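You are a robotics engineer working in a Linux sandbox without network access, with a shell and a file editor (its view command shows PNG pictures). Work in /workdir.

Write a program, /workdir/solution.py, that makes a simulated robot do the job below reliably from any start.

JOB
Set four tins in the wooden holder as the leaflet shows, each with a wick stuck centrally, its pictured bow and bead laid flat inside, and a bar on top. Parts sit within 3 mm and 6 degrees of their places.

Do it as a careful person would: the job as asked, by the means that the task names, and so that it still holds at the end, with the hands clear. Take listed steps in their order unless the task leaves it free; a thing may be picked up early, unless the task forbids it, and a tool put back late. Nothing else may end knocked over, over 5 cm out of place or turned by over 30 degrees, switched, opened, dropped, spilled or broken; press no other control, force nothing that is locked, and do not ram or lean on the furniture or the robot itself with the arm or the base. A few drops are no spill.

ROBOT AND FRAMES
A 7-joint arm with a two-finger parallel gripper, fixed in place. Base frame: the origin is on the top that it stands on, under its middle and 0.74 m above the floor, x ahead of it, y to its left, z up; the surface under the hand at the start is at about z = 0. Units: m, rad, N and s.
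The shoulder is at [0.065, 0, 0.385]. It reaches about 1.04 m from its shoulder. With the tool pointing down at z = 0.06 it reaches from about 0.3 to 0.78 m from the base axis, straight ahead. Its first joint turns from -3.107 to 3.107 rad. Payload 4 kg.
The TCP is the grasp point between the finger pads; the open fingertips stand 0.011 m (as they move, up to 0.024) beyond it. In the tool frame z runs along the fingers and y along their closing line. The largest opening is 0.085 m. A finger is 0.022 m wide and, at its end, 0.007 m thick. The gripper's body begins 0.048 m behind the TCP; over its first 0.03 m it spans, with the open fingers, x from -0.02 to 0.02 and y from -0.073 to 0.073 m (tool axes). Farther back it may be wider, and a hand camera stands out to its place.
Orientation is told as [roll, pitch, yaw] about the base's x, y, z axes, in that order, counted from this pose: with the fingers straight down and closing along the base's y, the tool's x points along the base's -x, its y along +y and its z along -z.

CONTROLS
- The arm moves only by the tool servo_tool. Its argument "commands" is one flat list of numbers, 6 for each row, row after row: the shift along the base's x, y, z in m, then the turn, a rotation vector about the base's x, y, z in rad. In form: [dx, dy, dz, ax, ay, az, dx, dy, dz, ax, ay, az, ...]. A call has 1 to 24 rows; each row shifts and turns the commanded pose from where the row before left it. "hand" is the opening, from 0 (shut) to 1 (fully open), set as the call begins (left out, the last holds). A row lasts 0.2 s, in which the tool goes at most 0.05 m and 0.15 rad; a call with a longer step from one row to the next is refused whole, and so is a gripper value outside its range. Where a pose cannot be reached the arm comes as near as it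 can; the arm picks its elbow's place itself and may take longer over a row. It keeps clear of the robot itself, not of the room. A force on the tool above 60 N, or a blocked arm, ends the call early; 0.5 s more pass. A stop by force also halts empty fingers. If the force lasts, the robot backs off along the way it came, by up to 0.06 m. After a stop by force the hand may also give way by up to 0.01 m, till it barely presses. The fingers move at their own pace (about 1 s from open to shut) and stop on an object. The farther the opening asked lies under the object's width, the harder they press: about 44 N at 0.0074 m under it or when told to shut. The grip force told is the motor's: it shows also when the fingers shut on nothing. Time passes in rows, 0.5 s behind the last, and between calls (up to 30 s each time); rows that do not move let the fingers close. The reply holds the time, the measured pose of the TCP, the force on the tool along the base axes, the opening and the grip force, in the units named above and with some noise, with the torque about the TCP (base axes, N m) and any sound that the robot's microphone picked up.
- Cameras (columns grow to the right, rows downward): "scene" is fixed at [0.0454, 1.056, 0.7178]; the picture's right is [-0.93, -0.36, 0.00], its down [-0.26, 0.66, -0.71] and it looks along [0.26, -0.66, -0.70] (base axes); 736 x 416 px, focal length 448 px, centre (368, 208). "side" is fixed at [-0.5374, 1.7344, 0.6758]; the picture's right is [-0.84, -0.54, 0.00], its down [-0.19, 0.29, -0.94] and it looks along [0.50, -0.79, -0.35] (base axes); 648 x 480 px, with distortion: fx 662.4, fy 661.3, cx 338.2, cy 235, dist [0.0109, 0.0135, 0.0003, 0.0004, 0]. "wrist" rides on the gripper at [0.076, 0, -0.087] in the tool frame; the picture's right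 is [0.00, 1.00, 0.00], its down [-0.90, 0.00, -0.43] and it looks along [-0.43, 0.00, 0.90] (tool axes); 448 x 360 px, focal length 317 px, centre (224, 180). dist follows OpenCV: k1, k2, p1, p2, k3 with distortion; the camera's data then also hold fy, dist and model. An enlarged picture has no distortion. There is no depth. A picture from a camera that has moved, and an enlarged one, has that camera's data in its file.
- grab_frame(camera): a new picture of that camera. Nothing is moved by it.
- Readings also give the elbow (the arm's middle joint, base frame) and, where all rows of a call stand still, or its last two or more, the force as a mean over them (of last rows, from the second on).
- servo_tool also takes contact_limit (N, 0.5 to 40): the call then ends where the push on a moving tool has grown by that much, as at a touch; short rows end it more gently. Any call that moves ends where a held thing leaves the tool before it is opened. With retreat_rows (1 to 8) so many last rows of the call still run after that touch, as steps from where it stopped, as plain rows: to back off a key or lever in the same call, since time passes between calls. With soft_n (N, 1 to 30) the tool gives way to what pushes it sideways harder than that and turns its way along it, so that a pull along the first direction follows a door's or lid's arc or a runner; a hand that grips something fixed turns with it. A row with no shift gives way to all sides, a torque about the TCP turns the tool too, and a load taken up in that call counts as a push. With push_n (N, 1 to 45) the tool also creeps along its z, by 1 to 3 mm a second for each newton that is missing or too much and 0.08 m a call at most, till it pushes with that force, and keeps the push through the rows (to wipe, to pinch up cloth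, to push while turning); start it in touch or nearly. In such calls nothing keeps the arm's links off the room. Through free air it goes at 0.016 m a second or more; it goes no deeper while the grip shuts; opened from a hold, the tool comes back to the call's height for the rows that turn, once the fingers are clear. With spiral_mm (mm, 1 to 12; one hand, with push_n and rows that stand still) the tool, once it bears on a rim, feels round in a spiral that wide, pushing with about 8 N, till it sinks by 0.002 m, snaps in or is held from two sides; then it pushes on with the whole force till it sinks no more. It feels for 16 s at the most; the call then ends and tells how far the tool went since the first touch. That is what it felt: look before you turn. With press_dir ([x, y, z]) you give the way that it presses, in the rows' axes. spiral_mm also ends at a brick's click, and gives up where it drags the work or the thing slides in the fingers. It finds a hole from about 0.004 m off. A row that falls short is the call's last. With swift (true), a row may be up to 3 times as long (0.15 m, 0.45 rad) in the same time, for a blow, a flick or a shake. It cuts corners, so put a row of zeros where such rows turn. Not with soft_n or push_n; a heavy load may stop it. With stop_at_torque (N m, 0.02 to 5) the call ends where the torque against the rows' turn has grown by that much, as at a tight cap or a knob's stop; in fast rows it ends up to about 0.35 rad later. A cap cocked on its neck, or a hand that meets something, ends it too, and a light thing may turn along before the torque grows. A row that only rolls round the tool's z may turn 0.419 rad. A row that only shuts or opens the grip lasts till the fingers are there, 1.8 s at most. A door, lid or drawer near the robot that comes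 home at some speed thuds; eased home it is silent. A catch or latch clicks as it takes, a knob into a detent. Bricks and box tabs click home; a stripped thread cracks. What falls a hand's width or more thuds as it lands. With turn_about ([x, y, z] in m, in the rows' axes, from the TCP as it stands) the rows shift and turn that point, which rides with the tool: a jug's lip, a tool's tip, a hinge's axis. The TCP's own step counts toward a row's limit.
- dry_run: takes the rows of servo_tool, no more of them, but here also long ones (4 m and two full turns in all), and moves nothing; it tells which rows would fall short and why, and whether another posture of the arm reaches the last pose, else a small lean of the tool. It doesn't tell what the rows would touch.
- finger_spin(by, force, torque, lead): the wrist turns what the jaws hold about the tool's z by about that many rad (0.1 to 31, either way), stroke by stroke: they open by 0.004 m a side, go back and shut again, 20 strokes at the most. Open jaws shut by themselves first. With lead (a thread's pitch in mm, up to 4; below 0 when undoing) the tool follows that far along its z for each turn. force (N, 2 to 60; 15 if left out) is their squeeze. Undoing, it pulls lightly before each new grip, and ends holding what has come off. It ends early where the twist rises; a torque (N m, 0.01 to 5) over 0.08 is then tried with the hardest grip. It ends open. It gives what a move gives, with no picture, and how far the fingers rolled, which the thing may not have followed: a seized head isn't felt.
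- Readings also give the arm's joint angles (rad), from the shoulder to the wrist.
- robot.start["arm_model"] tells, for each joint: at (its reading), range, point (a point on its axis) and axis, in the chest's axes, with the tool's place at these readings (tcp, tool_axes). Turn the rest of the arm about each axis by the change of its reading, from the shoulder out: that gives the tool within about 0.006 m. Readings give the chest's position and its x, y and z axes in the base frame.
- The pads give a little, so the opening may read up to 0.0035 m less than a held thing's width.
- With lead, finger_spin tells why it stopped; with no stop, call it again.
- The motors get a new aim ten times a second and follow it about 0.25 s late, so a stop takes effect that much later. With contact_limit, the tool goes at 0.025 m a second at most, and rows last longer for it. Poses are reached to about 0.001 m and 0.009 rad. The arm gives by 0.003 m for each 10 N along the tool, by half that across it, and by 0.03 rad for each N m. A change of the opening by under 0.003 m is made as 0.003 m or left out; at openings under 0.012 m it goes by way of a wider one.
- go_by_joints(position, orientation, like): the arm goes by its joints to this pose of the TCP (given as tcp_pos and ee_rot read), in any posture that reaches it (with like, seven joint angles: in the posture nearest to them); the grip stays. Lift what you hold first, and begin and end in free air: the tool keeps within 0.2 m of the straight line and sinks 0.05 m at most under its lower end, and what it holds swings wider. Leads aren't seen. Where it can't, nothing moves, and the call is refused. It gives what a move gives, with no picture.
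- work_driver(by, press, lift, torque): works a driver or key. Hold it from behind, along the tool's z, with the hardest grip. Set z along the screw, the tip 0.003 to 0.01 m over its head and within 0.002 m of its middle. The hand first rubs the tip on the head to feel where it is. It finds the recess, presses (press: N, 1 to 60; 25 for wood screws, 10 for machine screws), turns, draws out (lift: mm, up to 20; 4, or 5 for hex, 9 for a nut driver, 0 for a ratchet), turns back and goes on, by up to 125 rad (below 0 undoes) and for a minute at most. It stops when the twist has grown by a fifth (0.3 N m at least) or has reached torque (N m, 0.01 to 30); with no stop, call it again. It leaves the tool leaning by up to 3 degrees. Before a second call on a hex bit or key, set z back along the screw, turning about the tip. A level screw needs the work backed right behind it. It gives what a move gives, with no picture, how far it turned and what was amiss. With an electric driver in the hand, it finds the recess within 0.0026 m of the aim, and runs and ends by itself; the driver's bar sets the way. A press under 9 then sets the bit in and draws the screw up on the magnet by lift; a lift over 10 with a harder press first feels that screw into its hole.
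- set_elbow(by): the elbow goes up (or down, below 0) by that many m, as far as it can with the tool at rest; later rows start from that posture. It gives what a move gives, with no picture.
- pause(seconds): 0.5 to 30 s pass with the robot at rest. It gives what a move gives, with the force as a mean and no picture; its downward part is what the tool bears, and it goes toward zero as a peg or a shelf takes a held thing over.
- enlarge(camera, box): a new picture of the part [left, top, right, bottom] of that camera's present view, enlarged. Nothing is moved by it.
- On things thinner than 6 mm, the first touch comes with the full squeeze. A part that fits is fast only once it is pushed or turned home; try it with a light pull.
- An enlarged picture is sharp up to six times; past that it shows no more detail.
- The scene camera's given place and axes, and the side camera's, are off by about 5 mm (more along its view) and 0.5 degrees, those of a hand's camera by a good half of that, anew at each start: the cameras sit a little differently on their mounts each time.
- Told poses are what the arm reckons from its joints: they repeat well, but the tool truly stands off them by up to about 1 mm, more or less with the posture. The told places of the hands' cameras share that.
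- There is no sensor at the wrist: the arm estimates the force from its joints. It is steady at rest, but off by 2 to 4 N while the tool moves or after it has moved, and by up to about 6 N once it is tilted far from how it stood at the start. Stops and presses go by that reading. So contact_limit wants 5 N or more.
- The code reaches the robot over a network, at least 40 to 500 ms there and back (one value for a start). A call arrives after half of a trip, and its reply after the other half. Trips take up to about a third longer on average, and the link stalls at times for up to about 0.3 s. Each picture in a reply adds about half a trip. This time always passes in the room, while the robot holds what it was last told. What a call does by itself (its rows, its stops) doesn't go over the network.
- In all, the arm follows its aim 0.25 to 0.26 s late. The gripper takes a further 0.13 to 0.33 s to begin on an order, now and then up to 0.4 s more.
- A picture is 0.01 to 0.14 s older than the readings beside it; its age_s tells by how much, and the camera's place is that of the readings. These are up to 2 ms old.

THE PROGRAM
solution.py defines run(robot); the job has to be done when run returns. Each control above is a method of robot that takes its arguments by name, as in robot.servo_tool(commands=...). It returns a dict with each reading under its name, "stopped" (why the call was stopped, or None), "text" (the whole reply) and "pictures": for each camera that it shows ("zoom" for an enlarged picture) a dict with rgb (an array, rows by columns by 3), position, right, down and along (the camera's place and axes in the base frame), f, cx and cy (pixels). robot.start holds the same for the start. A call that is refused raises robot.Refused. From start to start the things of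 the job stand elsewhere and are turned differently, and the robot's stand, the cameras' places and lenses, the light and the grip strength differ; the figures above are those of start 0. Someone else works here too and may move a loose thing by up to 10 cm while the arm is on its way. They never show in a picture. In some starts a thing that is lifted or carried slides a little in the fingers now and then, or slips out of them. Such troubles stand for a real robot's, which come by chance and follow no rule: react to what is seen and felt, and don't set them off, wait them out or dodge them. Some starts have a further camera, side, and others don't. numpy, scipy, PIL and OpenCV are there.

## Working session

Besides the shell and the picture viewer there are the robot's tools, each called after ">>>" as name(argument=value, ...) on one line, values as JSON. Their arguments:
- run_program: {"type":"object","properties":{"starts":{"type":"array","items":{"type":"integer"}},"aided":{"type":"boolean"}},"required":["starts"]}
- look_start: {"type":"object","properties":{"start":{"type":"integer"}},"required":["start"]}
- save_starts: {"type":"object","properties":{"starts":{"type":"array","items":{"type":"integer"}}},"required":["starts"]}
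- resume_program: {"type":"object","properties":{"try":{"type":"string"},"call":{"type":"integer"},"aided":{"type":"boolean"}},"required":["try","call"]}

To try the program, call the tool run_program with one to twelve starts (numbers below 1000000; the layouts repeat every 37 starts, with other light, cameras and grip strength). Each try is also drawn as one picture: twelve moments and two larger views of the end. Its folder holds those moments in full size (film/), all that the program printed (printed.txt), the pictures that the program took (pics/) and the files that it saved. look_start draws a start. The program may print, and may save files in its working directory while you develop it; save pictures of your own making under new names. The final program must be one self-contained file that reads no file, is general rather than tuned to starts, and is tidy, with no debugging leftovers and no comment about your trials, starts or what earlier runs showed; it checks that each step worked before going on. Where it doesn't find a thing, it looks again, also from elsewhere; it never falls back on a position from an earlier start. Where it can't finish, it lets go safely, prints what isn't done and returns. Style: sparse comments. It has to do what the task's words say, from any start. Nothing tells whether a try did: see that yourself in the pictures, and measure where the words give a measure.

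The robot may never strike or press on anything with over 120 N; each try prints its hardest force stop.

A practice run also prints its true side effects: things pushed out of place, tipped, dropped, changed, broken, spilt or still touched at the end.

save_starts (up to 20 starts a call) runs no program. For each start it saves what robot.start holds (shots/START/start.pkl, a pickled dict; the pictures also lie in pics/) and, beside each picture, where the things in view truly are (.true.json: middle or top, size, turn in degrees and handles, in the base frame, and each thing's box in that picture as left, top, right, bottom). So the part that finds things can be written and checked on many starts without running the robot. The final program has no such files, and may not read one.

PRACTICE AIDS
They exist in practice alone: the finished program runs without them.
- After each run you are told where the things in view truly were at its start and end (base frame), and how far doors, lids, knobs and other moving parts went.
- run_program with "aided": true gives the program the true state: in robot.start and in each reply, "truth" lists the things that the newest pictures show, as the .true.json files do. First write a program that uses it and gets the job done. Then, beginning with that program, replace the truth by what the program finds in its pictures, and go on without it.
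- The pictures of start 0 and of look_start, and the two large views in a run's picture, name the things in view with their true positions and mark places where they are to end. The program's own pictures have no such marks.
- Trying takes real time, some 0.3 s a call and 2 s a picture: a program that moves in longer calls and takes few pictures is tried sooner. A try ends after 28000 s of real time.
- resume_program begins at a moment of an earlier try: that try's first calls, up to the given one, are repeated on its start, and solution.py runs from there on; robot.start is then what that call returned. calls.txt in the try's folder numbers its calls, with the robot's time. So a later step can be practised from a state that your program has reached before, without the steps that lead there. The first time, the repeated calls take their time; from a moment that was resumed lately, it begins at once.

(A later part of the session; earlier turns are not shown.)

```bash
cd /workdir && sed -n 420,920p src/g_job.py
```

```text
                break
            part, grip = self.plan([part], k)
        else:
            raise Trouble(f"a {part.kind} does not hold still")
        way = grip.pose.axes[:, 2]
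        self.approach(grip.pose, way, {"tin": 0.02, "wick": 0.012 if part.lying else 0.026}.get(part.kind, 0.014))
        touched = self.feel(grip.pose.p - arm.pose.p)
        if part.lying and grip.pose.into(part.middle)[2] > 0 and not touched and lowest(grip.pose, finger_boxes(0.0023)) < self.world.floor(part.middle) + 0.001:
            touched = self.feel(-0.002 * UP)
        if touched and arm.pose.p[2] - grip.pose.p[2] > 0.003:
            arm.shift(-0.05 * way)
            raise Trouble(f"something is in the way of a {part.kind}")
        self.check(arm.shift(0.0005 * UP) if touched else arm.settle(grip.pose))
        arm.open_to(grip.squeeze)
        arm.rest(2)
        self.held, self.grip = part, grip
        if not self.holding():
            self.let_go()
            raise Trouble(f"the grip on a {part.kind} failed")
        grip.pose = arm.pose
        if part.kind == "wick" and not part.lying and part.foot[2] == POCKET_FLOOR:
            # Near the pocket's wall the tab would catch under it.
            inward = min((self.world.pocket(k) - part.foot for k in range(4)), key=np.linalg.norm)
            self.check(arm.shift(normal(inward) * max(0.0, np.linalg.norm(inward) - 0.012), 0.003))
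        self.check(arm.shift(0.012 * UP, 0.006))
        self.check(arm.shift(-0.03 * way, 0.015))
        if not self.holding():
            raise Trouble(f"the {part.kind} slipped out")

    def in_hand(self):
        """Where the held part would be if it had stayed as it was taken."""
        part, spin = self.held, self.arm.pose.axes @ self.grip.pose.axes.T
        return replace(part, foot=self.arm.pose.out(self.grip.pose.into(part.foot)), axis=spin @ part.axis,
                       yaw=heading(spin @ unit(part.yaw)))

    def line_up(self, foot, yaw=None):
        """Looks at the held part; gives the pose that brings it to its place."""
        expected = self.in_hand()
        seen = self.look_at(expected)
        if not self.holding():
            raise Trouble(f"the {seen.kind} slipped out")
        slack = 0.002 if seen.kind in ("bow", "bead") else 0.004
        if seen.score < 0.8 * GOOD_FIT[seen.kind] or apart(seen.foot, expected.foot) > slack:
            raise Slid(f"the {seen.kind} has slid in the fingers")
        return carried(self.arm.pose, replace(seen, foot=at_height(seen.foot, expected.foot[2])), foot,
                       seen.yaw if yaw is None else yaw)

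    def release(self, by):
        """Opens the fingers by so much, and by more if they stay on the part."""
        arm, before = self.arm, self.arm.gap
        self.held = None
        for extra in (0.0, 0.0015, 0.003):
            arm.open_to(before + by + extra)
            arm.rest(1)
            if arm.gap > min(before + 0.002, FULL_GAP - 0.001):
                break

    def let_go(self, by=None):
        """Opens the fingers, unless they are empty, and draws them back."""
        if self.arm.gap > self.grip.squeeze + 0.0004:
            self.release(by or max(self.grip.wide - self.grip.width, 0.004))
        self.held = None
        self.check(self.arm.shift(-0.065 * self.arm.pose.axes[:, 2], 0.012))

    # ---- putting down

    def free_spots(self, part):
        """Bare places on the bench with room all round, the handiest first."""
        world = self.world
        spots = world.holder.out(lattice((-0.3, -0.3), (0.3, 0.3), 0.02))
        taken = np.vstack([world.fixtures, world.furniture] + [body_points(p) for p in world.parts if p is not part])
        room = cKDTree(taken[:, :2]).query(spots[:, :2])[0] - (0.01 if part.kind == "bead" else 0.03)
        out = np.linalg.norm((spots - SHOULDER)[:, :2], axis=1)
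        costs = (4 * ramp(room, 0.07 if part.lying else 0.045, 0.01) + 10 * np.maximum(abs(out - 0.47) - 0.1, 0)
                 + 2 * np.linalg.norm(spots - part.foot, axis=1) + np.linalg.norm(spots - world.holder.origin, axis=1))
        return [spots[k] for k in np.argsort(costs) if room[k] > 0.012 and not world.cluttered(spots[k])
                and world.floor(spots[k]) == 0]

    def park(self):
        """Sets the held part down on the bench, where it can be taken in a better grip."""
        arm, part, grip = self.arm, self.held, self.grip
        goal, height = part, 0.0
        if grip.rights:
            spin, pivot = righting(part), part.foot if part.lying else part.middle
            grip = replace(grip, pose=Pose(pivot + spin @ (grip.pose.p - pivot), spin @ grip.pose.axes))
            goal = replace(part, axis=UP.copy())
            if not part.lying:
                under = min(lowest(grip.pose, finger_boxes(grip.width)), lowest(grip.pose, body_boxes(grip.wide)) - 0.004)
                height = max(0.001, part.foot[2] - under)
        elif part.lying:
            height = max(TAB_R, part.foot[2] - lowest(grip.pose, finger_boxes(grip.width)))
        best = (np.inf, None, None)
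        for rank, spot in enumerate(self.free_spots(part)[:40:3]):
            places = [(at_height(spot - goal.lying * WICK_H / 2 * unit(a), height + 0.0007), a) for a in all_round(12)]
            if goal.lying or (part.kind in ("bow", "bar") and not grip.rights):
                places = [place for place in places if self.handy(replace(goal, foot=place[0], yaw=place[1]))]
            cost, pose, place = self.best_pose(goal, grip, places, [part])
            best = min(best, (cost + 0.05 * rank, pose, place), key=lambda option: option[0])
            if best[0] < 0.3 + 0.05 * rank:
                break
        if best[0] > 4:
            raise Trouble(f"there is no room to set a {part.kind} down")
        _, pose, (foot, yaw) = best
        self.travel(pose.moved(0.025 * UP))
        self.approach(pose, -UP, 0.01)
        self.feel(pose.p - (0.003 if part.kind == "bead" else 0) * UP - arm.pose.p)
        part.flat = part.flat and part.kind != "bead"
        if goal.lying:
            part.foot, part.yaw, part.axis = at_height(foot, TAB_R), yaw, np.cos(0.12) * unit(yaw) - np.sin(0.12) * UP
        else:
            tumble = 0.022 * (part.kind == "bow" and grip.rights)
            part.foot, part.yaw, part.axis = at_height(foot + tumble * unit(yaw), 0.0), yaw, UP.copy()
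        self.let_go()

    def handy(self, part):
        """Whether a part that lay so could be taken in the grip that it needs next."""
        if part.lying:
            part = replace(part, foot=at_height(part.foot, TAB_R), axis=np.cos(0.12) * unit(part.yaw) - np.sin(0.12) * UP)
        clearance = self.world.obstacles([self.held])
        return any((grip.direct or grip.rights) and within_reach(grip.pose) and within_reach(grip.hover)
                   and strain(grip.pose) < (0.3 if part.flat else 0.9)
                   and min(clearance(p, grip.wide) for p in (grip.pose, grip.hover)) > 0.004
                   for grip in GRIPS[part.kind](part, self.world))

    def carry_over(self, k, rise):
        """Brings the held part above its place in pocket k; gives that place."""
        _, pose, place = self.best_pose(self.held, self.grip, self.places(self.held, self.grip, k), self.contents(k))
        if pose is None:
            raise Slid(f"the {self.held.kind} cannot reach its place in this grip")
        self.travel(pose.moved(rise * UP))
        return place

    def touch_down(self, k):
        """Sets the held wick on the tin's floor until it is seen to stand in its place there."""
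        arm = self.arm
        self.sight(k)
        goal = self.line_up(self.aim("wick", k))
        for attempt in range(5):
            self.close_in(goal.moved(0.003 * UP))
            if not self.feel(-0.009 * UP) or abs(arm.pose.p[2] - goal.p[2]) > 0.005:
                raise Slid("the wick does not meet the tin's floor where it should")
            self.sight(k)
            aim = self.aim("wick", k)
            seen = self.look_at(replace(self.in_hand(), foot=at_height(self.in_hand().foot, aim[2])))
            if seen.score < 0.36:
                raise Slid("the wick has slid in the fingers")
            if inside(Frame(aim, self.world.holder.yaw).into(seen.foot), np.array([0.0003, 0.0009]) * (1 + attempt / 4)):
                break
            goal = arm.pose.moved(at_height(aim - seen.foot, 0.0))
            if attempt < 4:
                self.check(arm.shift(0.002 * UP))
        return at_height(seen.foot, aim[2])

    def put_tin(self, k):
        arm = self.arm
        foot, _ = self.carry_over(k, 0.02)
        goal = self.line_up(foot)
        self.approach(goal, -UP, 0.011)
        self.feel(goal.p - 0.002 * UP - arm.pose.p)
        if arm.pose.p[2] > goal.p[2] + 0.003:
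            raise Slid("the tin does not go into its pocket")
        self.let_go(0.01)
        return foot, 0.0

    def put_wick(self, k):
        self.carry_over(k, 0.035)
        for attempt in range(4):
            try:
                foot = self.touch_down(k)
            except Trouble:
                foot = at_height(self.in_hand().foot, self.aim("wick", k)[2])
                if not self.holding() or not self.lifts_tin(k):
                    raise
                break
            self.check(self.arm.shift(-(0.0015 + 0.0004 * attempt) * UP, 0.001))
            self.arm.rest(12)
            if self.lifts_tin(k):
                break
        else:
            raise Slid("the wick does not stick")
        self.let_go(0.012)
        return foot, 0.0

    def lifts_tin(self, k):
        """Lifts the held wick a little; if the tin comes up with it, sets that down again."""
        arm, tin, low = self.arm, self.done["tin"][k], self.arm.pose
        self.check(arm.shift(0.011 * UP, 0.002))
        view, merits = [self.close_up(tin.middle, 0.042)], []
        for by in (arm.pose.p - low.p, 0.0):
            seen = fit_rim(view, replace(tin, foot=tin.foot + by), (0.002, 0.001))
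            merits.append(seen.score - apart(seen.foot, tin.foot + by) / 0.005)
        if merits[0] > merits[1]:
            self.check(arm.shift(low.p + 0.0012 * UP - arm.pose.p, 0.002))
        return merits[0] > merits[1]

    def put_bow(self, k):
        """The fingers straddle the wick and drop the bow from as low as they fit into the tin."""
        arm = self.arm
        _, yaw = self.carry_over(k, 0.064)
        tin = self.sight(k)
        foot = Frame(tin.foot, yaw).out([BOW_DROP, 0], tin.foot[2] + TIN_FLOOR)
        goal = self.line_up(foot + 0.0095 * UP, yaw)
        self.approach(goal, -UP, 0.056)
        self.approach(goal, -UP, 0.018)
        if self.feel(goal.p - arm.pose.p) and arm.pose.p[2] > goal.p[2] + 0.004:
            raise Slid("the bow does not go into the tin")
        bow = self.held
        self.release(0.003)
        arm.open_to(0.016)
        self.check(arm.shift(0.065 * UP, 0.012))
        if arm.gap > 0.02:
            self.held = bow
            raise Slid("the bow has stayed in the fingers")
        return foot, yaw

    def put_bead(self, k):
        """The fingers stay just above the bow. With the tin's wall close behind them, they open by the least they can."""
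        arm = self.arm
        self.carry_over(k, 0.064)
        self.sight(k)
        foot = self.aim("bead", k)
        goal = self.line_up(foot + 0.001 * UP)
        self.close_in(goal.above(foot[2] + BOW_H + 0.0007 + tip_reach(arm.gap)))
        if not self.holding():
            raise Trouble("the bead slipped out")
        self.release(0.004)
        self.check(arm.shift(0.012 * UP + 0.001 * unit(self.world.holder.yaw), 0.003))
        self.check(arm.shift(0.058 * UP, 0.012))
        return foot, 0.0

    def put_bar(self, k):
        """The least push on the tin would set its bead rolling, so the bar is let go just above the rim."""
        arm, wick = self.arm, self.done["wick"][k]
        _, yaw = self.carry_over(k, 0.042)
        self.sight(k)
        foot = self.aim("bar", k)
        goal = self.line_up(foot + 0.0022 * UP, yaw)
        self.close_in(goal.moved((wick.foot[2] + WICK_H + 0.001 - foot[2]) * UP))
        if self.feel((goal.p[2] - arm.pose.p[2]) * UP) and arm.pose.p[2] > goal.p[2] + 0.003:
            self.check(arm.shift(0.035 * UP))
            raise Slid("the bar does not go over the wick")
        self.let_go(0.004)
        return foot, yaw

    # ---- checking and correcting

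    def twist_off(self, part):
        """How far a part is turned from its place."""
        yaw = part.yaw - self.world.holder.yaw
        return {"bow": wrap(yaw), "bar": wrap(2 * yaw - np.pi) / 2}.get(part.kind, 0.0)

    def misfit(self, part, k):
        """The share of what is allowed that a part is off its place, by the pocket or by the tin."""
        if not part.flat:
            return np.inf
        place = self.done["tin"][k].foot + PLACE[part.kind] * unit(self.world.holder.yaw)
        off = max(apart(part.foot, place), apart(part.foot, place - self.play[k]))
        return max(np.hypot(off, 0.0013 * (part.kind == "bow")) / 0.003, abs(self.twist_off(part)) / np.radians(6))

    def bow_lies_well(self, k, strict):
        bow, wick = self.done["bow"][k], self.done["wick"][k]
        clear = apart(bow.foot, wick.foot) > min(BOW_CLEAR, apart(self.aim("bow", k), wick.foot)) - 0.00025
        return clear and self.misfit(bow, k) < (0.9 if strict else 0.97) and abs(self.twist_off(bow)) < np.radians(3.5 if strict else 4.5)

    def handiest(self, poses):
        return min(poses, key=lambda pose: strain(pose) + 0.05 * abs(pose.twist - self.arm.twist) + 9 * (not within_reach(pose)))

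    def drag(self, k):
        """Presses the fingertips on the bow, astride the wick, and draws it toward its place."""
        arm, bow, wick = self.arm, self.done["bow"][k], self.done["wick"][k]
        shift = at_height(self.aim("bow", k) - bow.foot, 0.0)
        way = shift / np.linalg.norm(shift)
        slips_off_tab = 0.0005 * (apart(bow.foot, wick.foot) < 0.0122 and shift @ way > 0.0012)
        shift, spin = way * min(0.004, shift @ way - slips_off_tab), np.clip(-self.twist_off(bow), -0.25, 0.25)
        along = heading(bow.foot + shift / 2 - wick.foot) - spin / 2
        spot = bow.foot + 0.0055 * unit(along) + (BOW_H - 0.0002) * UP
        start = self.handiest([pad_on(spot, tool_axes(along + flip), 0.0105, edge) for flip, edge in ((0, PAD_HALF), (np.pi, -PAD_HALF))])
        arm.open_to(0.0105)
        self.travel(start.moved(0.056 * UP))
        self.approach(start.moved(-0.001 * way), -UP, 0.004)
        self.check(arm.shift(0.0007 * way))
        if self.feel(-0.008 * UP):
            goal = carried(arm.pose, bow, bow.foot + shift, bow.yaw + spin)
            self.check(arm.shift(-0.0009 * UP))
            halfway = Pose(at_height(goal.p - 0.5 * shift, arm.pose.p[2]), goal.axes)
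            if abs(spin) > 0.02 or shift @ way > 0.002:
                self.check(arm.follow(line(arm.pose, halfway, 0.001)))
            self.check(arm.glide(goal, way))
            bow.foot, bow.yaw = bow.foot + shift, bow.yaw + spin
        self.check(arm.shift(0.06 * UP, 0.016))

    def off_centre(self, k):
        """How far a tin stands along the holder's x from where it leaves its wick and its bow the most to spare."""
        way, wick, tin = unit(self.holder.yaw), self.done["wick"][k], self.done["tin"][k]
        return self.play[k] @ way - np.clip(WICK_OUT - (wick.foot - tin.foot) @ way, -0.0003, 0.0003)

    def centre(self, k):
        """Shuts the fingers on a tin's rim, which pushes it back to the middle of its pocket."""
        arm, tin, way = self.arm, self.done["tin"][k], unit(self.holder.yaw)
        spot = at_height(self.world.pocket(k), tin.foot[2] + TIN_H - 0.0005)
        start = self.handiest([pad_on(spot, tool_axes(self.holder.yaw + side), 0.057, back=0.009) for side in (np.pi / 2, -np.pi / 2)])
        arm.open_to(0.066)
        self.travel(start.moved(0.045 * UP))
        self.approach(start, -UP, 0.0)
        goal = self.look_at(tin).foot - self.off_centre(k) * way
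        for retries in (2, 1, 0):
            arm.open_to(0.055)
            arm.rest(2)
            miss = np.clip((goal - self.look_at(tin).foot) @ way, -0.0015, 0.0015)
            self.release(0.008)
            if abs(miss) < 0.0003 or not retries:
                break
            self.close_in(arm.pose.moved(miss * way))
        self.check(arm.shift(0.05 * UP, 0.016))

    def roll(self, bead, by):
        """Rolls a bead along under the shut fingertips; tells whether there was room for that."""
        arm, top, clearance = self.arm, bead.foot + BEAD_H * UP, self.world.obstacles([bead])
        starts = [pad_on(top - by / 2, tool_axes(heading(by) + flip), 0.0) for flip in (0, np.pi)]
        starts = [pose for pose in starts if all(within_reach(p) and clearance(p, 0.0) > 0.003 for p in (pose, pose.moved(2 * by)))]
        if not starts or self.world.floor(bead.foot + by + 0.008 * normal(by)) != bead.foot[2]:
            return False
        start = self.handiest(starts)
        arm.open_to(0.0)
        self.travel(start.moved(0.02 * UP))
        self.approach(start, -UP, 0.004)
        self.feel(-0.008 * UP)
        self.check(arm.shift(-0.0006 * UP))
        self.check(arm.shift(2 * by, 0.002))
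        self.check(arm.shift(0.003 * UP, 0.001))
        self.check(arm.shift(0.03 * UP))
        bead.foot = bead.foot + by
        return True

    def examine(self, part):
        """Measures a fallen bow, bead or bar from three sides, and sees which way up it lies; gives the pictures."""
        world = self.world
        self.arm.open_to(FULL_GAP)
        for _ in range(2):
            expected = part.foot
            views = self.look_round(part.middle, {"bow": 0.03, "bead": 0.02, "bar": 0.05}[part.kind], 3)
            seen = self.refit(part, views)
            if seen.score < 0.75 and part.kind != "bar":
                seen = max(seen, self.refit(spot_near(views[0], expected, 0.035, part, world.palette), views), key=lambda fit: fit.score)
            self.update(part, seen)
            if apart(part.foot, expected) < (0.012 if part.kind == "bow" else 0.007):
                break
        if part.kind == "bow":
            part.flat = lies_face_up(views, part, world.palette, world.of("wick"))
        return views

    def stand_up(self, bead):
        """Rolls a bead until its hole is upright, as far as there is room for that."""
        top, was, heads, radius = UP, bead.foot, 0, BEAD_R - 0.0002
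        for _ in range(12):
            views = self.examine(bead)
            bore = fit_bore([(view, self.refit(bead, [view]).middle) for view in views])
            heads += bore[2] < 0
            bead.flat = bore[2] > 0.98 or heads > 2  # its two mouths may look alike
            if bead.flat:
                return
            top = turn(np.cross(UP, bead.foot - was) / radius) @ top
            top, was = -bore if bore[2] >= 0 and bore @ top < 0 else bore, bead.foot
            ways = all_round(8) if top[2] < -0.98 else [heading(top) + np.pi]
            if not any(self.roll(bead, 0.9 * radius * min(np.arccos(top[2]), 2.4) * unit(way)) for way in ways):
                return
        raise Trouble("a bead does not come upright")

    def withdraw(self, k, *kinds):
        """Counts these parts of pocket k as loose again."""
        for kind in kinds:
            if self.done[kind][k]:
                self.done[kind][k].placed, self.done[kind][k] = False, None

    def confirm(self, k):
        """Measures what is in pocket k. A tin or a bow is drawn into its place; a bead or a bar that is amiss is done anew."""
        self.inspect(k)
        wick, bow, bead, bar = (self.done[kind][k] for kind in ("wick", "bow", "bead", "bar"))
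        limits = ((wick, 1.0), (bow, 1.0), (bead, 0.97), (bar, 0.95))
        if (bead or bar) and any(part and self.misfit(part, k) > most + 0.03 * self.redone[k] for part, most in limits):
            self.redone[k] += 1
            self.withdraw(k, "bar" if bar else "bead")
        for attempt in range(9 if wick and not bead and not bar else 0):
            if abs(self.off_centre(k)) > 0.0006 + 0.00005 * attempt:
                self.centre(k)
            elif bow and not self.bow_lies_well(k, attempt < 4):
                self.drag(k)
            else:
                break
            self.inspect(k)

    # ---- the steps

    def loose(self, kind, k):
        parts = self.world.of(kind, placed=False)
        if kind in ("bow", "bead"):
            inks = self.world.palette.inks[kind]

            def unlike(part, ink):
                return np.linalg.norm((part.tone - ink)[1:])

            parts = [part for part in parts if unlike(part, inks[k]) < min(0.45, 0.1 + min(unlike(part, ink) for ink in inks))]
        return parts

    def in_the_way(self, k):
        """The uppermost loose part in pocket k, or in or on its tin."""
        margin = -0.004 if self.done["tin"][k] else 0.005
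        parts = [part for part in self.world.parts if not part.placed and part.kind != "tin"
                 and np.linalg.norm((body_points(part) - self.world.pocket(k))[:, :2], axis=1).min() < TIN_R + margin]
        return sorted(parts, key=lambda part: -part.foot[2])[:1]

    def unload(self):
        """Puts down what is still held and gets the hand clear; tells whether a part was set down in good order."""
        arm = self.arm
        if self.held and self.holding():
            try:
                part = self.held
                self.check(arm.shift(0.02 * UP))
                self.park()
                part.flat = part.kind in ("tin", "wick")
                return True
            except Trouble:
                arm.shift(-max(0.0, lowest(arm.pose, finger_boxes(arm.gap) + self.load())) * UP, 0.004, contact_limit=5)
                arm.open_to(arm.gap + 0.004)
        if self.held:
            self.held.flat, self.held = False, None
        arm.shift(0.04 * UP)
        return False

    def put(self, kind, k):
        """Fetches a part for pocket k; tells whether it went there, or only to where it is handier."""
        blocking = self.in_the_way(k)
        parts = blocking or self.loose(kind, k)
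        if not parts:
            raise Trouble(f"no {kind} was found")
        parts = [part for part in parts if part.flat] or parts[:1]
        if not parts[0].flat and parts[0].kind != "bead":
            self.examine(parts[0])
        elif not parts[0].flat and not blocking:
            self.stand_up(parts[0])
        ready = parts[0].flat and not blocking
        self.take(parts[:1] if kind == "bead" else parts, k if ready else None)
        part = self.held
        if part.kind == kind:
            self.fetched[kind, k] = part
        if not ready or not self.grip.direct:
            self.park()
            if blocking and self.done["tin"][k]:
                self.unchecked.add(k)
            return False
        part.foot, part.yaw = getattr(self, "put_" + kind)(k)
        part.axis, part.placed, self.done[kind][k] = UP.copy(), True, part
        return True

    def step(self, kind, k):
        """Puts a part in its place, unless it is there, and checks its pocket."""
        try:
            if self.done[kind][k] or self.put(kind, k):
                self.unchecked.add(k)
                self.confirm(k)
                self.unchecked.discard(k)
        except Trouble as trouble:
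            print(f"{kind} {k + 1}: {trouble}")
            self.setbacks[kind, k] += 1
            if self.setbacks[kind, k] >= 9:
                raise Trouble(f"{kind} {k + 1} could not be put in") from trouble
            if isinstance(trouble, Gone):
                self.withdraw(k, *list(self.done)[list(self.done).index(trouble.part.kind):])
            if self.done["tin"][k]:
                self.unchecked.add(k)
            if not self.unload():
                self.look_again()

    def work(self):
        """Goes by the leaflet's order, and looks into each tin once more at the end."""
        tries, reviewed = Counter(), False
        while True:
            tasks = [(kind, k) for k in sorted(self.unchecked) for kind in list(self.done)[::-1] if self.done[kind][k]]
            tasks += [(kind, k) for kind, k in itertools.product(self.done, range(4)) if not self.done[kind][k]]
            if not tasks and reviewed:
                return
            if not tasks:
                self.unchecked, reviewed = set(range(4)), True
                continue
            tries[tasks[0]] += 1
            if tries[tasks[0]] > 30:
                raise Trouble(f"{tasks[0][0]} {tasks[0][1] + 1} does not come right")
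            self.step(*tasks[0])

    def finish(self):
        self.unload()
        self.arm.shift(max(0.0, 0.2 - self.arm.pose.p[2]) * UP, 0.03)
        undone = [f"{kind} {k + 1}" for kind, parts in self.done.items() for k, part in enumerate(parts)
                  if not part or self.misfit(part, k) > 1]
        print("Not done: " + ", ".join(undone) if undone else "All four tins are ready.")
```

```bash
cd /workdir && cat src/c_view.py src/e_world.py
```

```text
# ---------------------------------------------------------------- pictures

class View:
    """A picture with its camera; for the hand's camera also the opening of the fingers."""

    def __init__(self, picture, gap=None):
        self.rgb = np.asarray(picture["rgb"], np.float32)
        self.told = np.array(picture["position"], float), np.array([picture[k] for k in ("right", "down", "along")], float)
        self.position, self.axes = self.told
        self.f, self.centre = picture["f"], np.array([picture["cx"], picture["cy"]]) - 0.5
        self.gap = gap
        self.free = np.ones(self.rgb.shape[:2], np.float32)

    def mounted(self, error):
        """Allows for the camera sitting off its told place, and masks the fingers and the robot's stand."""
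        position, axes = self.told[0] - error[6] * UP, self.told[1]
        self.position, self.axes = position + error[:3] @ axes, turn(error[3:6]).T @ axes
        tool = Pose(position - axes.T @ CAMERA_AXES @ CAMERA_AT, axes.T @ CAMERA_AXES)
        self.free[:] = 1
        for low, high in finger_boxes(self.gap):
            self.hide(tool.out(corners(low, high)))
        stand = corners(*STAND)
        if ((stand - self.position) @ self.axes[2]).min() > 0.02:
            self.hide(stand)
        return self

    def hide(self, points):
        self.free[self.outline(points)] = 0

    def project(self, points):
        d = (np.asarray(points) - self.position) @ self.axes.T
        return self.centre + self.f * d[..., :2] / np.maximum(d[..., 2:], 1e-3)

    def ray_to(self, pixel, z):
        ray = np.append((np.asarray(pixel) - self.centre) / self.f, 1.0) @ self.axes
        return self.position + ray * (z - self.position[2]) / ray[2]

    def scale(self, point):
        """Pixels to the metre at a point."""
        return self.f / max((point - self.position) @ self.axes[2], 1e-3)

    def outline(self, points):
        hull = cv2.convexHull(np.clip(self.project(points) * 8, -2e5, 2e5).astype(np.int32))
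        return cv2.fillConvexPoly(np.zeros(self.free.shape, np.uint8), hull, 1, shift=3) > 0

    def sample(self, points, image=None):
        image = self.rgb if image is None else image
        pixels = np.clip(self.project(points), -9, 9e3).astype(np.float32)
        flat = pixels.reshape(-1, pixels.shape[-2], 2)
        values = cv2.remap(np.asarray(image, np.float32), flat, None, cv2.INTER_LINEAR)
        return values.reshape(pixels.shape[:-1] + image.shape[2:])

    def sees(self, points):
        return self.sample(points, self.free) > 0.99

    def warp(self, grid, z, image):
        """The image laid on a level grid at the height z."""
        first, across, down = grid.place(0, 0, z), grid.place(1, 0, z), grid.place(0, 1, z)
        lens = np.array([[self.f, 0, self.centre[0]], [0, self.f, self.centre[1]], [0, 0, 1]])
        matrix = lens @ self.axes @ np.column_stack([across - first, down - first, first - self.position])
        return cv2.warpPerspective(np.asarray(image, np.float32), matrix, grid.shape[::-1],
                                   flags=cv2.INTER_LINEAR | cv2.WARP_INVERSE_MAP)

    @cached_property
    def tone(self):
        """Brightness and two colour ratios, as logarithms: shade and exposure change only the first."""
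        r, g, b = np.moveaxis(np.log(cv2.GaussianBlur(self.rgb, (0, 0), 0.7) + 10), -1, 0)
        return np.dstack([(r + g + b) / 3, r - g, b - g])


def stitch(tiles):
    """One picture from two rows of two, with their exposures evened out."""
    def join(a, b):
        gain = np.median((a[:, -1].sum(-1) + 10) / (b[:, 0].sum(-1) + 10))
        return np.hstack([a / np.sqrt(gain), b * np.sqrt(gain)])

    upper, lower = (join(*(np.float32(tile["rgb"]) for tile in row)).swapaxes(0, 1) for row in tiles)
    return dict(tiles[0][0], rgb=np.ascontiguousarray(join(upper, lower).swapaxes(0, 1)))


def mosaic(views, grid, z, measure):
    """The mean of measure(view) over the views that see each cell, and their number."""
    total, count = 0.0, 0.0
    for view in views:
        seen = view.warp(grid, z, view.free) > 0.99
        values = view.warp(grid, z, measure(view))
        total, count = total + values * (seen if values.ndim == 2 else seen[..., None]), count + seen
    return np.float32(total / np.maximum(count if total.ndim == 2 else count[..., None], 1)), count


def ramp(x, low, high):
    return np.clip((x - low) / (high - low), 0, 1)


def warmth(rgb):
    return (rgb[..., 0] - rgb[..., 2]) / (rgb.sum(-1) + 30)


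def holder_pattern(local):
    wood = np.all((local > HOLDER_LOW) & (local < HOLDER_HIGH), -1)
    for label in LABELS:
        wood &= ~np.all(abs(local - label) < LABEL_HALF, -1)
    return wood.astype(np.float32)


def find_holder(view, about, half, step, yaws):
    """The best match of the wooden block with its four labels, and how good it is."""
    grid = Grid(Frame(about), half + 0.125, step)
    points = grid.points(HOLDER_TOP)
    image = warmth(view.sample(points))
    seen = view.sees(points)
    image = np.where(seen, image, np.median(image[seen]) if seen.any() else 0).astype(np.float32)
    patch = Grid(Frame(np.zeros(3)), 0.125, step)
    best = (0.0, None)
    for yaw in yaws:
        pattern = cv2.GaussianBlur(holder_pattern(Frame(np.zeros(3), yaw).into(patch.points(0))), (0, 0), 0.7)
        _, score, _, (col, row) = cv2.minMaxLoc(cv2.matchTemplate(image, pattern, cv2.TM_CCOEFF_NORMED))
        if score > best[0]:
            best = (score, Frame(grid.place(col + patch.mid, row + patch.mid), yaw))
    return best[1], best[0]


def peak(scores):
    """The place of the highest score, between the cells, as (column, row), and that score."""
    _, top, _, (col, row) = cv2.minMaxLoc(scores)
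    place = np.array([col, row], float)
    if 0 < col < scores.shape[1] - 1 and 0 < row < scores.shape[0] - 1:
        for k, (a, b) in enumerate((scores[row, [col - 1, col + 1]], scores[[row - 1, row + 1], col])):
            place[k] += 0.5 * (b - a) / max(2 * top - a - b, 1e-9)
    return place, top


def label_ink(local):
    """Masks of the bead's disc and of the bow's symbol on a label."""
    disc = np.linalg.norm(local - (DISCS - LABELS)[0], axis=-1) < 0.0058
    across, along = np.moveaxis(abs(local - (SYMBOLS - LABELS)[0]), -1, 0)
    return disc, (along < 0.0113) & (across < np.maximum(0.0016, 0.52 * along))


def find_label(view, holder, k):
    """The pixel at the middle of a label, or None."""
    grid = Grid(Frame(holder.out(LABELS[k]), holder.yaw), 0.036, 0.0003)
    points = grid.points(HOLDER_TOP)
    paper = np.all(abs(grid.local) < LABEL_HALF, -1)
    if not view.sees(points)[np.all(abs(grid.local) < LABEL_HALF + 0.005, -1)].all():
        return None
    rgb = view.sample(points)
    white = np.percentile(rgb[paper], 85, axis=0)
    image = np.clip(((rgb / white).min(-1) - 0.6) / 0.35, 0, 1).astype(np.float32)
    disc, symbol = label_ink(grid.local)
    half = np.round((LABEL_HALF + 0.002) / grid.step).astype(int)
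    pattern = cv2.GaussianBlur((paper & ~disc & ~symbol).astype(np.float32), (0, 0), 1.5)
    pattern = pattern[grid.mid - half[1]:grid.mid + half[1] + 1, grid.mid - half[0]:grid.mid + half[0] + 1]
    place, score = peak(cv2.matchTemplate(image, pattern, cv2.TM_CCOEFF_NORMED))
    return view.project(grid.place(*(place + half), HOLDER_TOP)) if score > 0.65 else None


def calibrate(views, holder):
    """From the labels: the hand camera's mounting error with the bench's height, and the holder's frame."""
    sights = [(view, k, find_label(view, holder, k)) for view in views for k in range(4)]
    sights = [sight for sight in sights if sight[2] is not None]
    if len(sights) < 8:
        raise Trouble("the holder's labels were not seen often enough")

    def misses(x):
        labels = Frame(x[6:9], x[9]).out(LABELS, HOLDER_TOP + x[8])
        camera_turn, out = turn(x[3:6]), []
        for view, k, pixel in sights:
            position, axes = view.told
            d = ((labels[k] - position) @ axes.T - x[:3]) @ camera_turn
            out.append((view.centre + view.f * d[:2] / d[2] - pixel) * d[2] / view.f / 0.0004)
        return np.concatenate(out + [x[:3] / 0.006, x[3:6] / 0.01, x[8:9] / 0.002])

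    fit = least_squares(misses, np.r_[np.zeros(6), holder.origin[:2], 0.0, holder.yaw], loss="soft_l1", x_scale=0.001)
    spread = 0.0004 * np.median(abs(fit.fun[:-7]))
    if spread > 0.001:
        raise Trouble("the hand's camera could not be calibrated")
    return np.append(fit.x[:6], fit.x[8]), Frame(at_height(fit.x[6:8], 0.0), fit.x[9])


# ---------------------------------------------------------------- what stands on the bench

STAND = np.array([-0.083, -0.123, 0.058]), np.array([0.123, 0.223, 0.101])
POLE = np.array([-0.085, 0.145, 0.0]), np.array([-0.015, 0.215, 0.7])
TRAY_HALF, TRAY_FLOOR, TRAY_RIM = np.array([0.097, 0.054]), 0.004, 0.008
CARD_HALF, CARD_TOP = np.array([0.092, 0.0225]), 0.006
LEAFLET_WIDTH, LEAFLET_HEIGHT, LEAFLET_SLOPE = 0.42, 0.3, np.radians(62)


def find_slab(views, area, palette, half):
    """A pale-edged, flat rectangle of the given size, or None."""
    grid = Grid(*area, 0.0025)
    edge, count = mosaic(views, grid, 0.007, palette.grey)
    taken, _ = mosaic(views, grid, 0.007, lambda view: 1 - palette.bare(view))
    taken[count == 0] = 0.5
    scores, yaws = best_turn(grid.step, 0.125, np.radians(np.arange(0, 180, 2)), lambda local: (
        mean_under(edge, inside(local, half) & ~inside(local, half - 0.004)) / 3
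        + mean_under(taken, inside(local, half)) * 2 / 3
        - mean_under(taken, inside(local, half + 0.008) & ~inside(local, half + 0.001))))
    for row, col in summits(scores, 0.65, 20):
        return Frame(grid.place(col, row), grid.frame.yaw + yaws[row, col])
    return None


def find_leaflet(views, holder, palette):
    """The middle of the leaflet's foot, with x pointing behind it, or None."""
    grid = Grid(holder, 0.6, 0.004)
    bare, count = mosaic(views, grid, 0.002, palette.bare)
    grey, _ = mosaic(views, grid, 0.002, palette.grey)
    sheet = np.float32((count > 0) * grey * (1 - bare))

    def score(local):
        depth, along = local[..., 0], abs(local[..., 1]) - LEAFLET_WIDTH / 2
        return (mean_under(sheet, (abs(depth - 0.005) < 0.005) & (along < 0))
                + mean_under(bare, (abs(depth + 0.005) < 0.005) & (along < 0))
                + mean_under(bare, (abs(depth - 0.005) < 0.005) & (abs(along - 0.02) < 0.02)) / 2) / 2.5

    scores, yaws = best_turn(grid.step, 0.26, np.radians(np.arange(0, 360, 1.5)), score)
    for row, col in summits(scores, 0.8, 30):
        return Frame(grid.place(col, row), holder.yaw + yaws[row, col])
    return None


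def lies_on(frame, half, points):
    return inside(frame.into(points), half) if frame else np.zeros(np.shape(points)[:-1], bool)


def shell(low, high, step):
    points = lattice(low, high, step)
    return points[np.any(np.isclose(points, low) | np.isclose(points, high), axis=1)]


def body_points(part):
    if part.kind == "wick":
        return np.vstack([part.foot + np.outer(np.linspace(0, WICK_H, 15), part.axis), tab_ring(part.foot, part.axis, 12)])
    if part.kind == "tin":
        return part.foot + np.vstack([ring(TIN_R, TIN_H, 48), ring(0.026, TIN_H / 2), ring(TIN_FOOT_R, 0)])
    if part.kind == "bead":
        return part.foot + np.vstack([ring(BEAD_R, BEAD_MID, 10), ring(0.004, 2 * BEAD_MID - 0.001, 5)])
    half, top = (BAR_HALF, BAR_H) if part.kind == "bar" else (BOW_HALF, BOW_H)
    points = part.frame.out(lattice(-half, half, 0.005), part.foot[2] + top)
    return points - np.outer((points - part.foot)[:, :2] @ part.axis[:2] / part.axis[2], UP)


def hull_points(part):
    """Points round all that a part hides from above."""
    points = body_points(part)
    if part.kind == "wick":
        return points
    points = np.vstack([points, points - np.outer(points[:, 2] - part.foot[2], UP) * (part.kind != "bead")])
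    return (points[:, None] + ring(0.001, 0, 4)).reshape(-1, 3)


def box_gap(local, boxes):
    """The least distance of points from the boxes; below 0 inside one."""
    least = 1.0
    for low, high in boxes:
        beyond = np.maximum(np.subtract(low, local), local - high)
        worst = beyond.max(1)
        k = worst < min(least, 0.04)
        if k.any():
            least = min(least, np.where(worst[k] < 0, worst[k], np.linalg.norm(np.maximum(beyond[k], 0), axis=1)).min())
    return min(least, 0.04)


class World:
    """The holder, the tray, the loose parts and whatever else is in the hand's way."""

    def __init__(self, views, holder):
        self.holder, self.area = holder, (holder, 0.45)
        self.palette = Palette(views, holder)
        self.leaflet = find_leaflet(views, holder, self.palette)
        self.parts, self.wall = [], 0.0
        self.map(views)

    def map(self, views):
        """Carves away all the space through which a camera has seen the bare top. Behind the holder that ends at a wall."""
        self.tray, self.card = (find_slab(views, self.area, self.palette, half) for half in (TRAY_HALF, CARD_HALF))
        self.grid = grid = Grid(self.holder, 0.6, 0.004)
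        points = grid.points(0)
        clear = {view: cv2.erode(np.maximum(self.palette.bare(view), self.palette.wooden(view)), np.ones((2, 2)))
                 for view in views}
        known = self.on_holder(points, 0.006) | lies_on(self.tray, TRAY_HALF + 0.006, points)
        known |= lies_on(self.card, CARD_HALF + 0.006, points)
        known |= np.all((points[..., :2] > STAND[0][:2] - 0.03) & (points[..., :2] < STAND[1][:2] + 0.03), -1)
        for tin in spot_tins(views, self.area, self.palette):
            if fit_rim(showing(views, tin.middle), tin).score > 0.4:
                known |= np.linalg.norm(points - tin.foot, axis=-1) < TIN_R + 0.012
        behind = np.zeros(grid.shape, bool)
        if self.leaflet:
            behind = inside(self.leaflet.into(points) - [0.15, 0], [0.152, LEAFLET_WIDTH / 2 + 0.004])

        bare, count = mosaic(views, grid, 0.0, self.palette.bare)
        self.wall = grid.local[ndimage.binary_opening(bare * count > 0.9, np.ones((3, 3)))][:, 0].max(initial=self.wall)
        share, count = mosaic(views, grid, 0.004, clear.get)
        solid = ndimage.binary_opening((share * count < 0.5) & ~known & ~behind, np.ones((5, 5)))
        self.heights = np.zeros(grid.shape)
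        blobs, _ = ndimage.label(solid)
        big = np.bincount(blobs.ravel())[blobs] * grid.step ** 2 > 0.005
        levels = np.arange(0.008, 0.275, 0.012)
        cloud = []
        for z in levels:
            self.heights[solid] = z
            share, count = mosaic(views, grid, z, clear.get)
            above = solid & (share * count < 0.5) & (big | (z < 0.04))
            skin = solid & ~ndimage.binary_erosion(above, iterations=2, border_value=1)
            cloud.append(points[::2, ::2][skin[::2, ::2]] + z * UP)
            solid = above
        self.heights[behind] = 0.3
        cloud += [shell(*STAND, 0.012), shell(*POLE, 0.02)]
        if self.leaflet:
            face = lattice((0, -LEAFLET_WIDTH / 2), (LEAFLET_HEIGHT, LEAFLET_WIDTH / 2), 0.008)
            cloud.append(self.leaflet.out(face * [np.cos(LEAFLET_SLOPE), 1]) + np.outer(face[:, 0] * np.sin(LEAFLET_SLOPE), UP))
        self.furniture = np.vstack(cloud)

        top = lattice(HOLDER_LOW, HOLDER_HIGH, 0.005)
        top = top[np.linalg.norm(top[:, None] - POCKETS, axis=2).min(1) > POCKET_R]
        low = [self.holder.out(top, HOLDER_TOP)]
        if self.card:
            low.append(self.card.out(lattice(-CARD_HALF, CARD_HALF, 0.005), CARD_TOP))
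        if self.tray:
            low.append(self.tray.out(shell(-TRAY_HALF + 0.001, TRAY_HALF - 0.001, 0.004), TRAY_RIM))
        self.fixtures = np.vstack(low)

    def on_holder(self, points, margin=0.0):
        local = self.holder.into(points)
        return np.all((local > HOLDER_LOW - margin) & (local < HOLDER_HIGH + margin), -1)

    def pocket(self, k):
        return self.holder.out(POCKETS[k], POCKET_FLOOR)

    def cell(self, point):
        col, row = np.clip(self.grid.cell(point).round().astype(int), 0, 2 * self.grid.mid)
        return row, col

    def cluttered(self, point):
        return self.heights[self.cell(point)] > 0

    def tin_at(self, point):
        return next((tin for tin in self.of("tin") if apart(tin.foot, point) < TIN_R - 0.004), None)

    def floor(self, point):
        """The height of what a small thing at this place rests on."""
        if self.tin_at(point):
            return self.tin_at(point).foot[2] + TIN_FLOOR
        if self.on_holder(point):
            return POCKET_FLOOR if min(apart(self.pocket(k), point) for k in range(4)) < POCKET_R else HOLDER_TOP
        if lies_on(self.tray, TRAY_HALF, point):
            return TRAY_FLOOR
        return CARD_TOP if lies_on(self.card, CARD_HALF, point) else 0.0

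    def grounded(self, part):
        """The part as it rests on its floor, if it was seen upright and near that."""
        floor = self.floor(part.foot)
        return part if part.leaning or abs(part.foot[2] - floor) > 0.003 else replace(part, foot=at_height(part.foot, floor))

    def of(self, kind, placed=None):
        return [part for part in self.parts if part.kind == kind and placed in (None, part.placed)]

    def obstacles(self, skip=(), berth=0.001):
        """A function that tells how near the hand, with its load, comes to anything."""
        small = np.vstack([self.fixtures] + [body_points(part) for part in self.parts if part not in skip])

        def clearance(pose, gap, load=()):
            boxes = finger_boxes(gap) + body_boxes(gap) + list(load)
            body = pose.out(np.vstack([corners(*box) for box in body_boxes(gap)]))
            rear = max(self.holder.into(body)[:, 0].max(), self.holder.into(SHOULDER + pose.wrist)[0] + WRIST_R)
            least = min(body[:, 2].min(), self.wall - 0.005 - rear)
            for points, size in ((self.furniture, 0.005), (small, berth)):
                near = points[(abs(points - pose.out([0, 0, -0.13])) < 0.25).all(1)]
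                local = pose.into(near)
                local = local[(abs(local[:, :2]) < 0.14).all(1) & (local[:, 2] < 0.11)]
                if len(local):
                    least = min(least, box_gap(local, boxes) - size)
            return least

        return clearance
```

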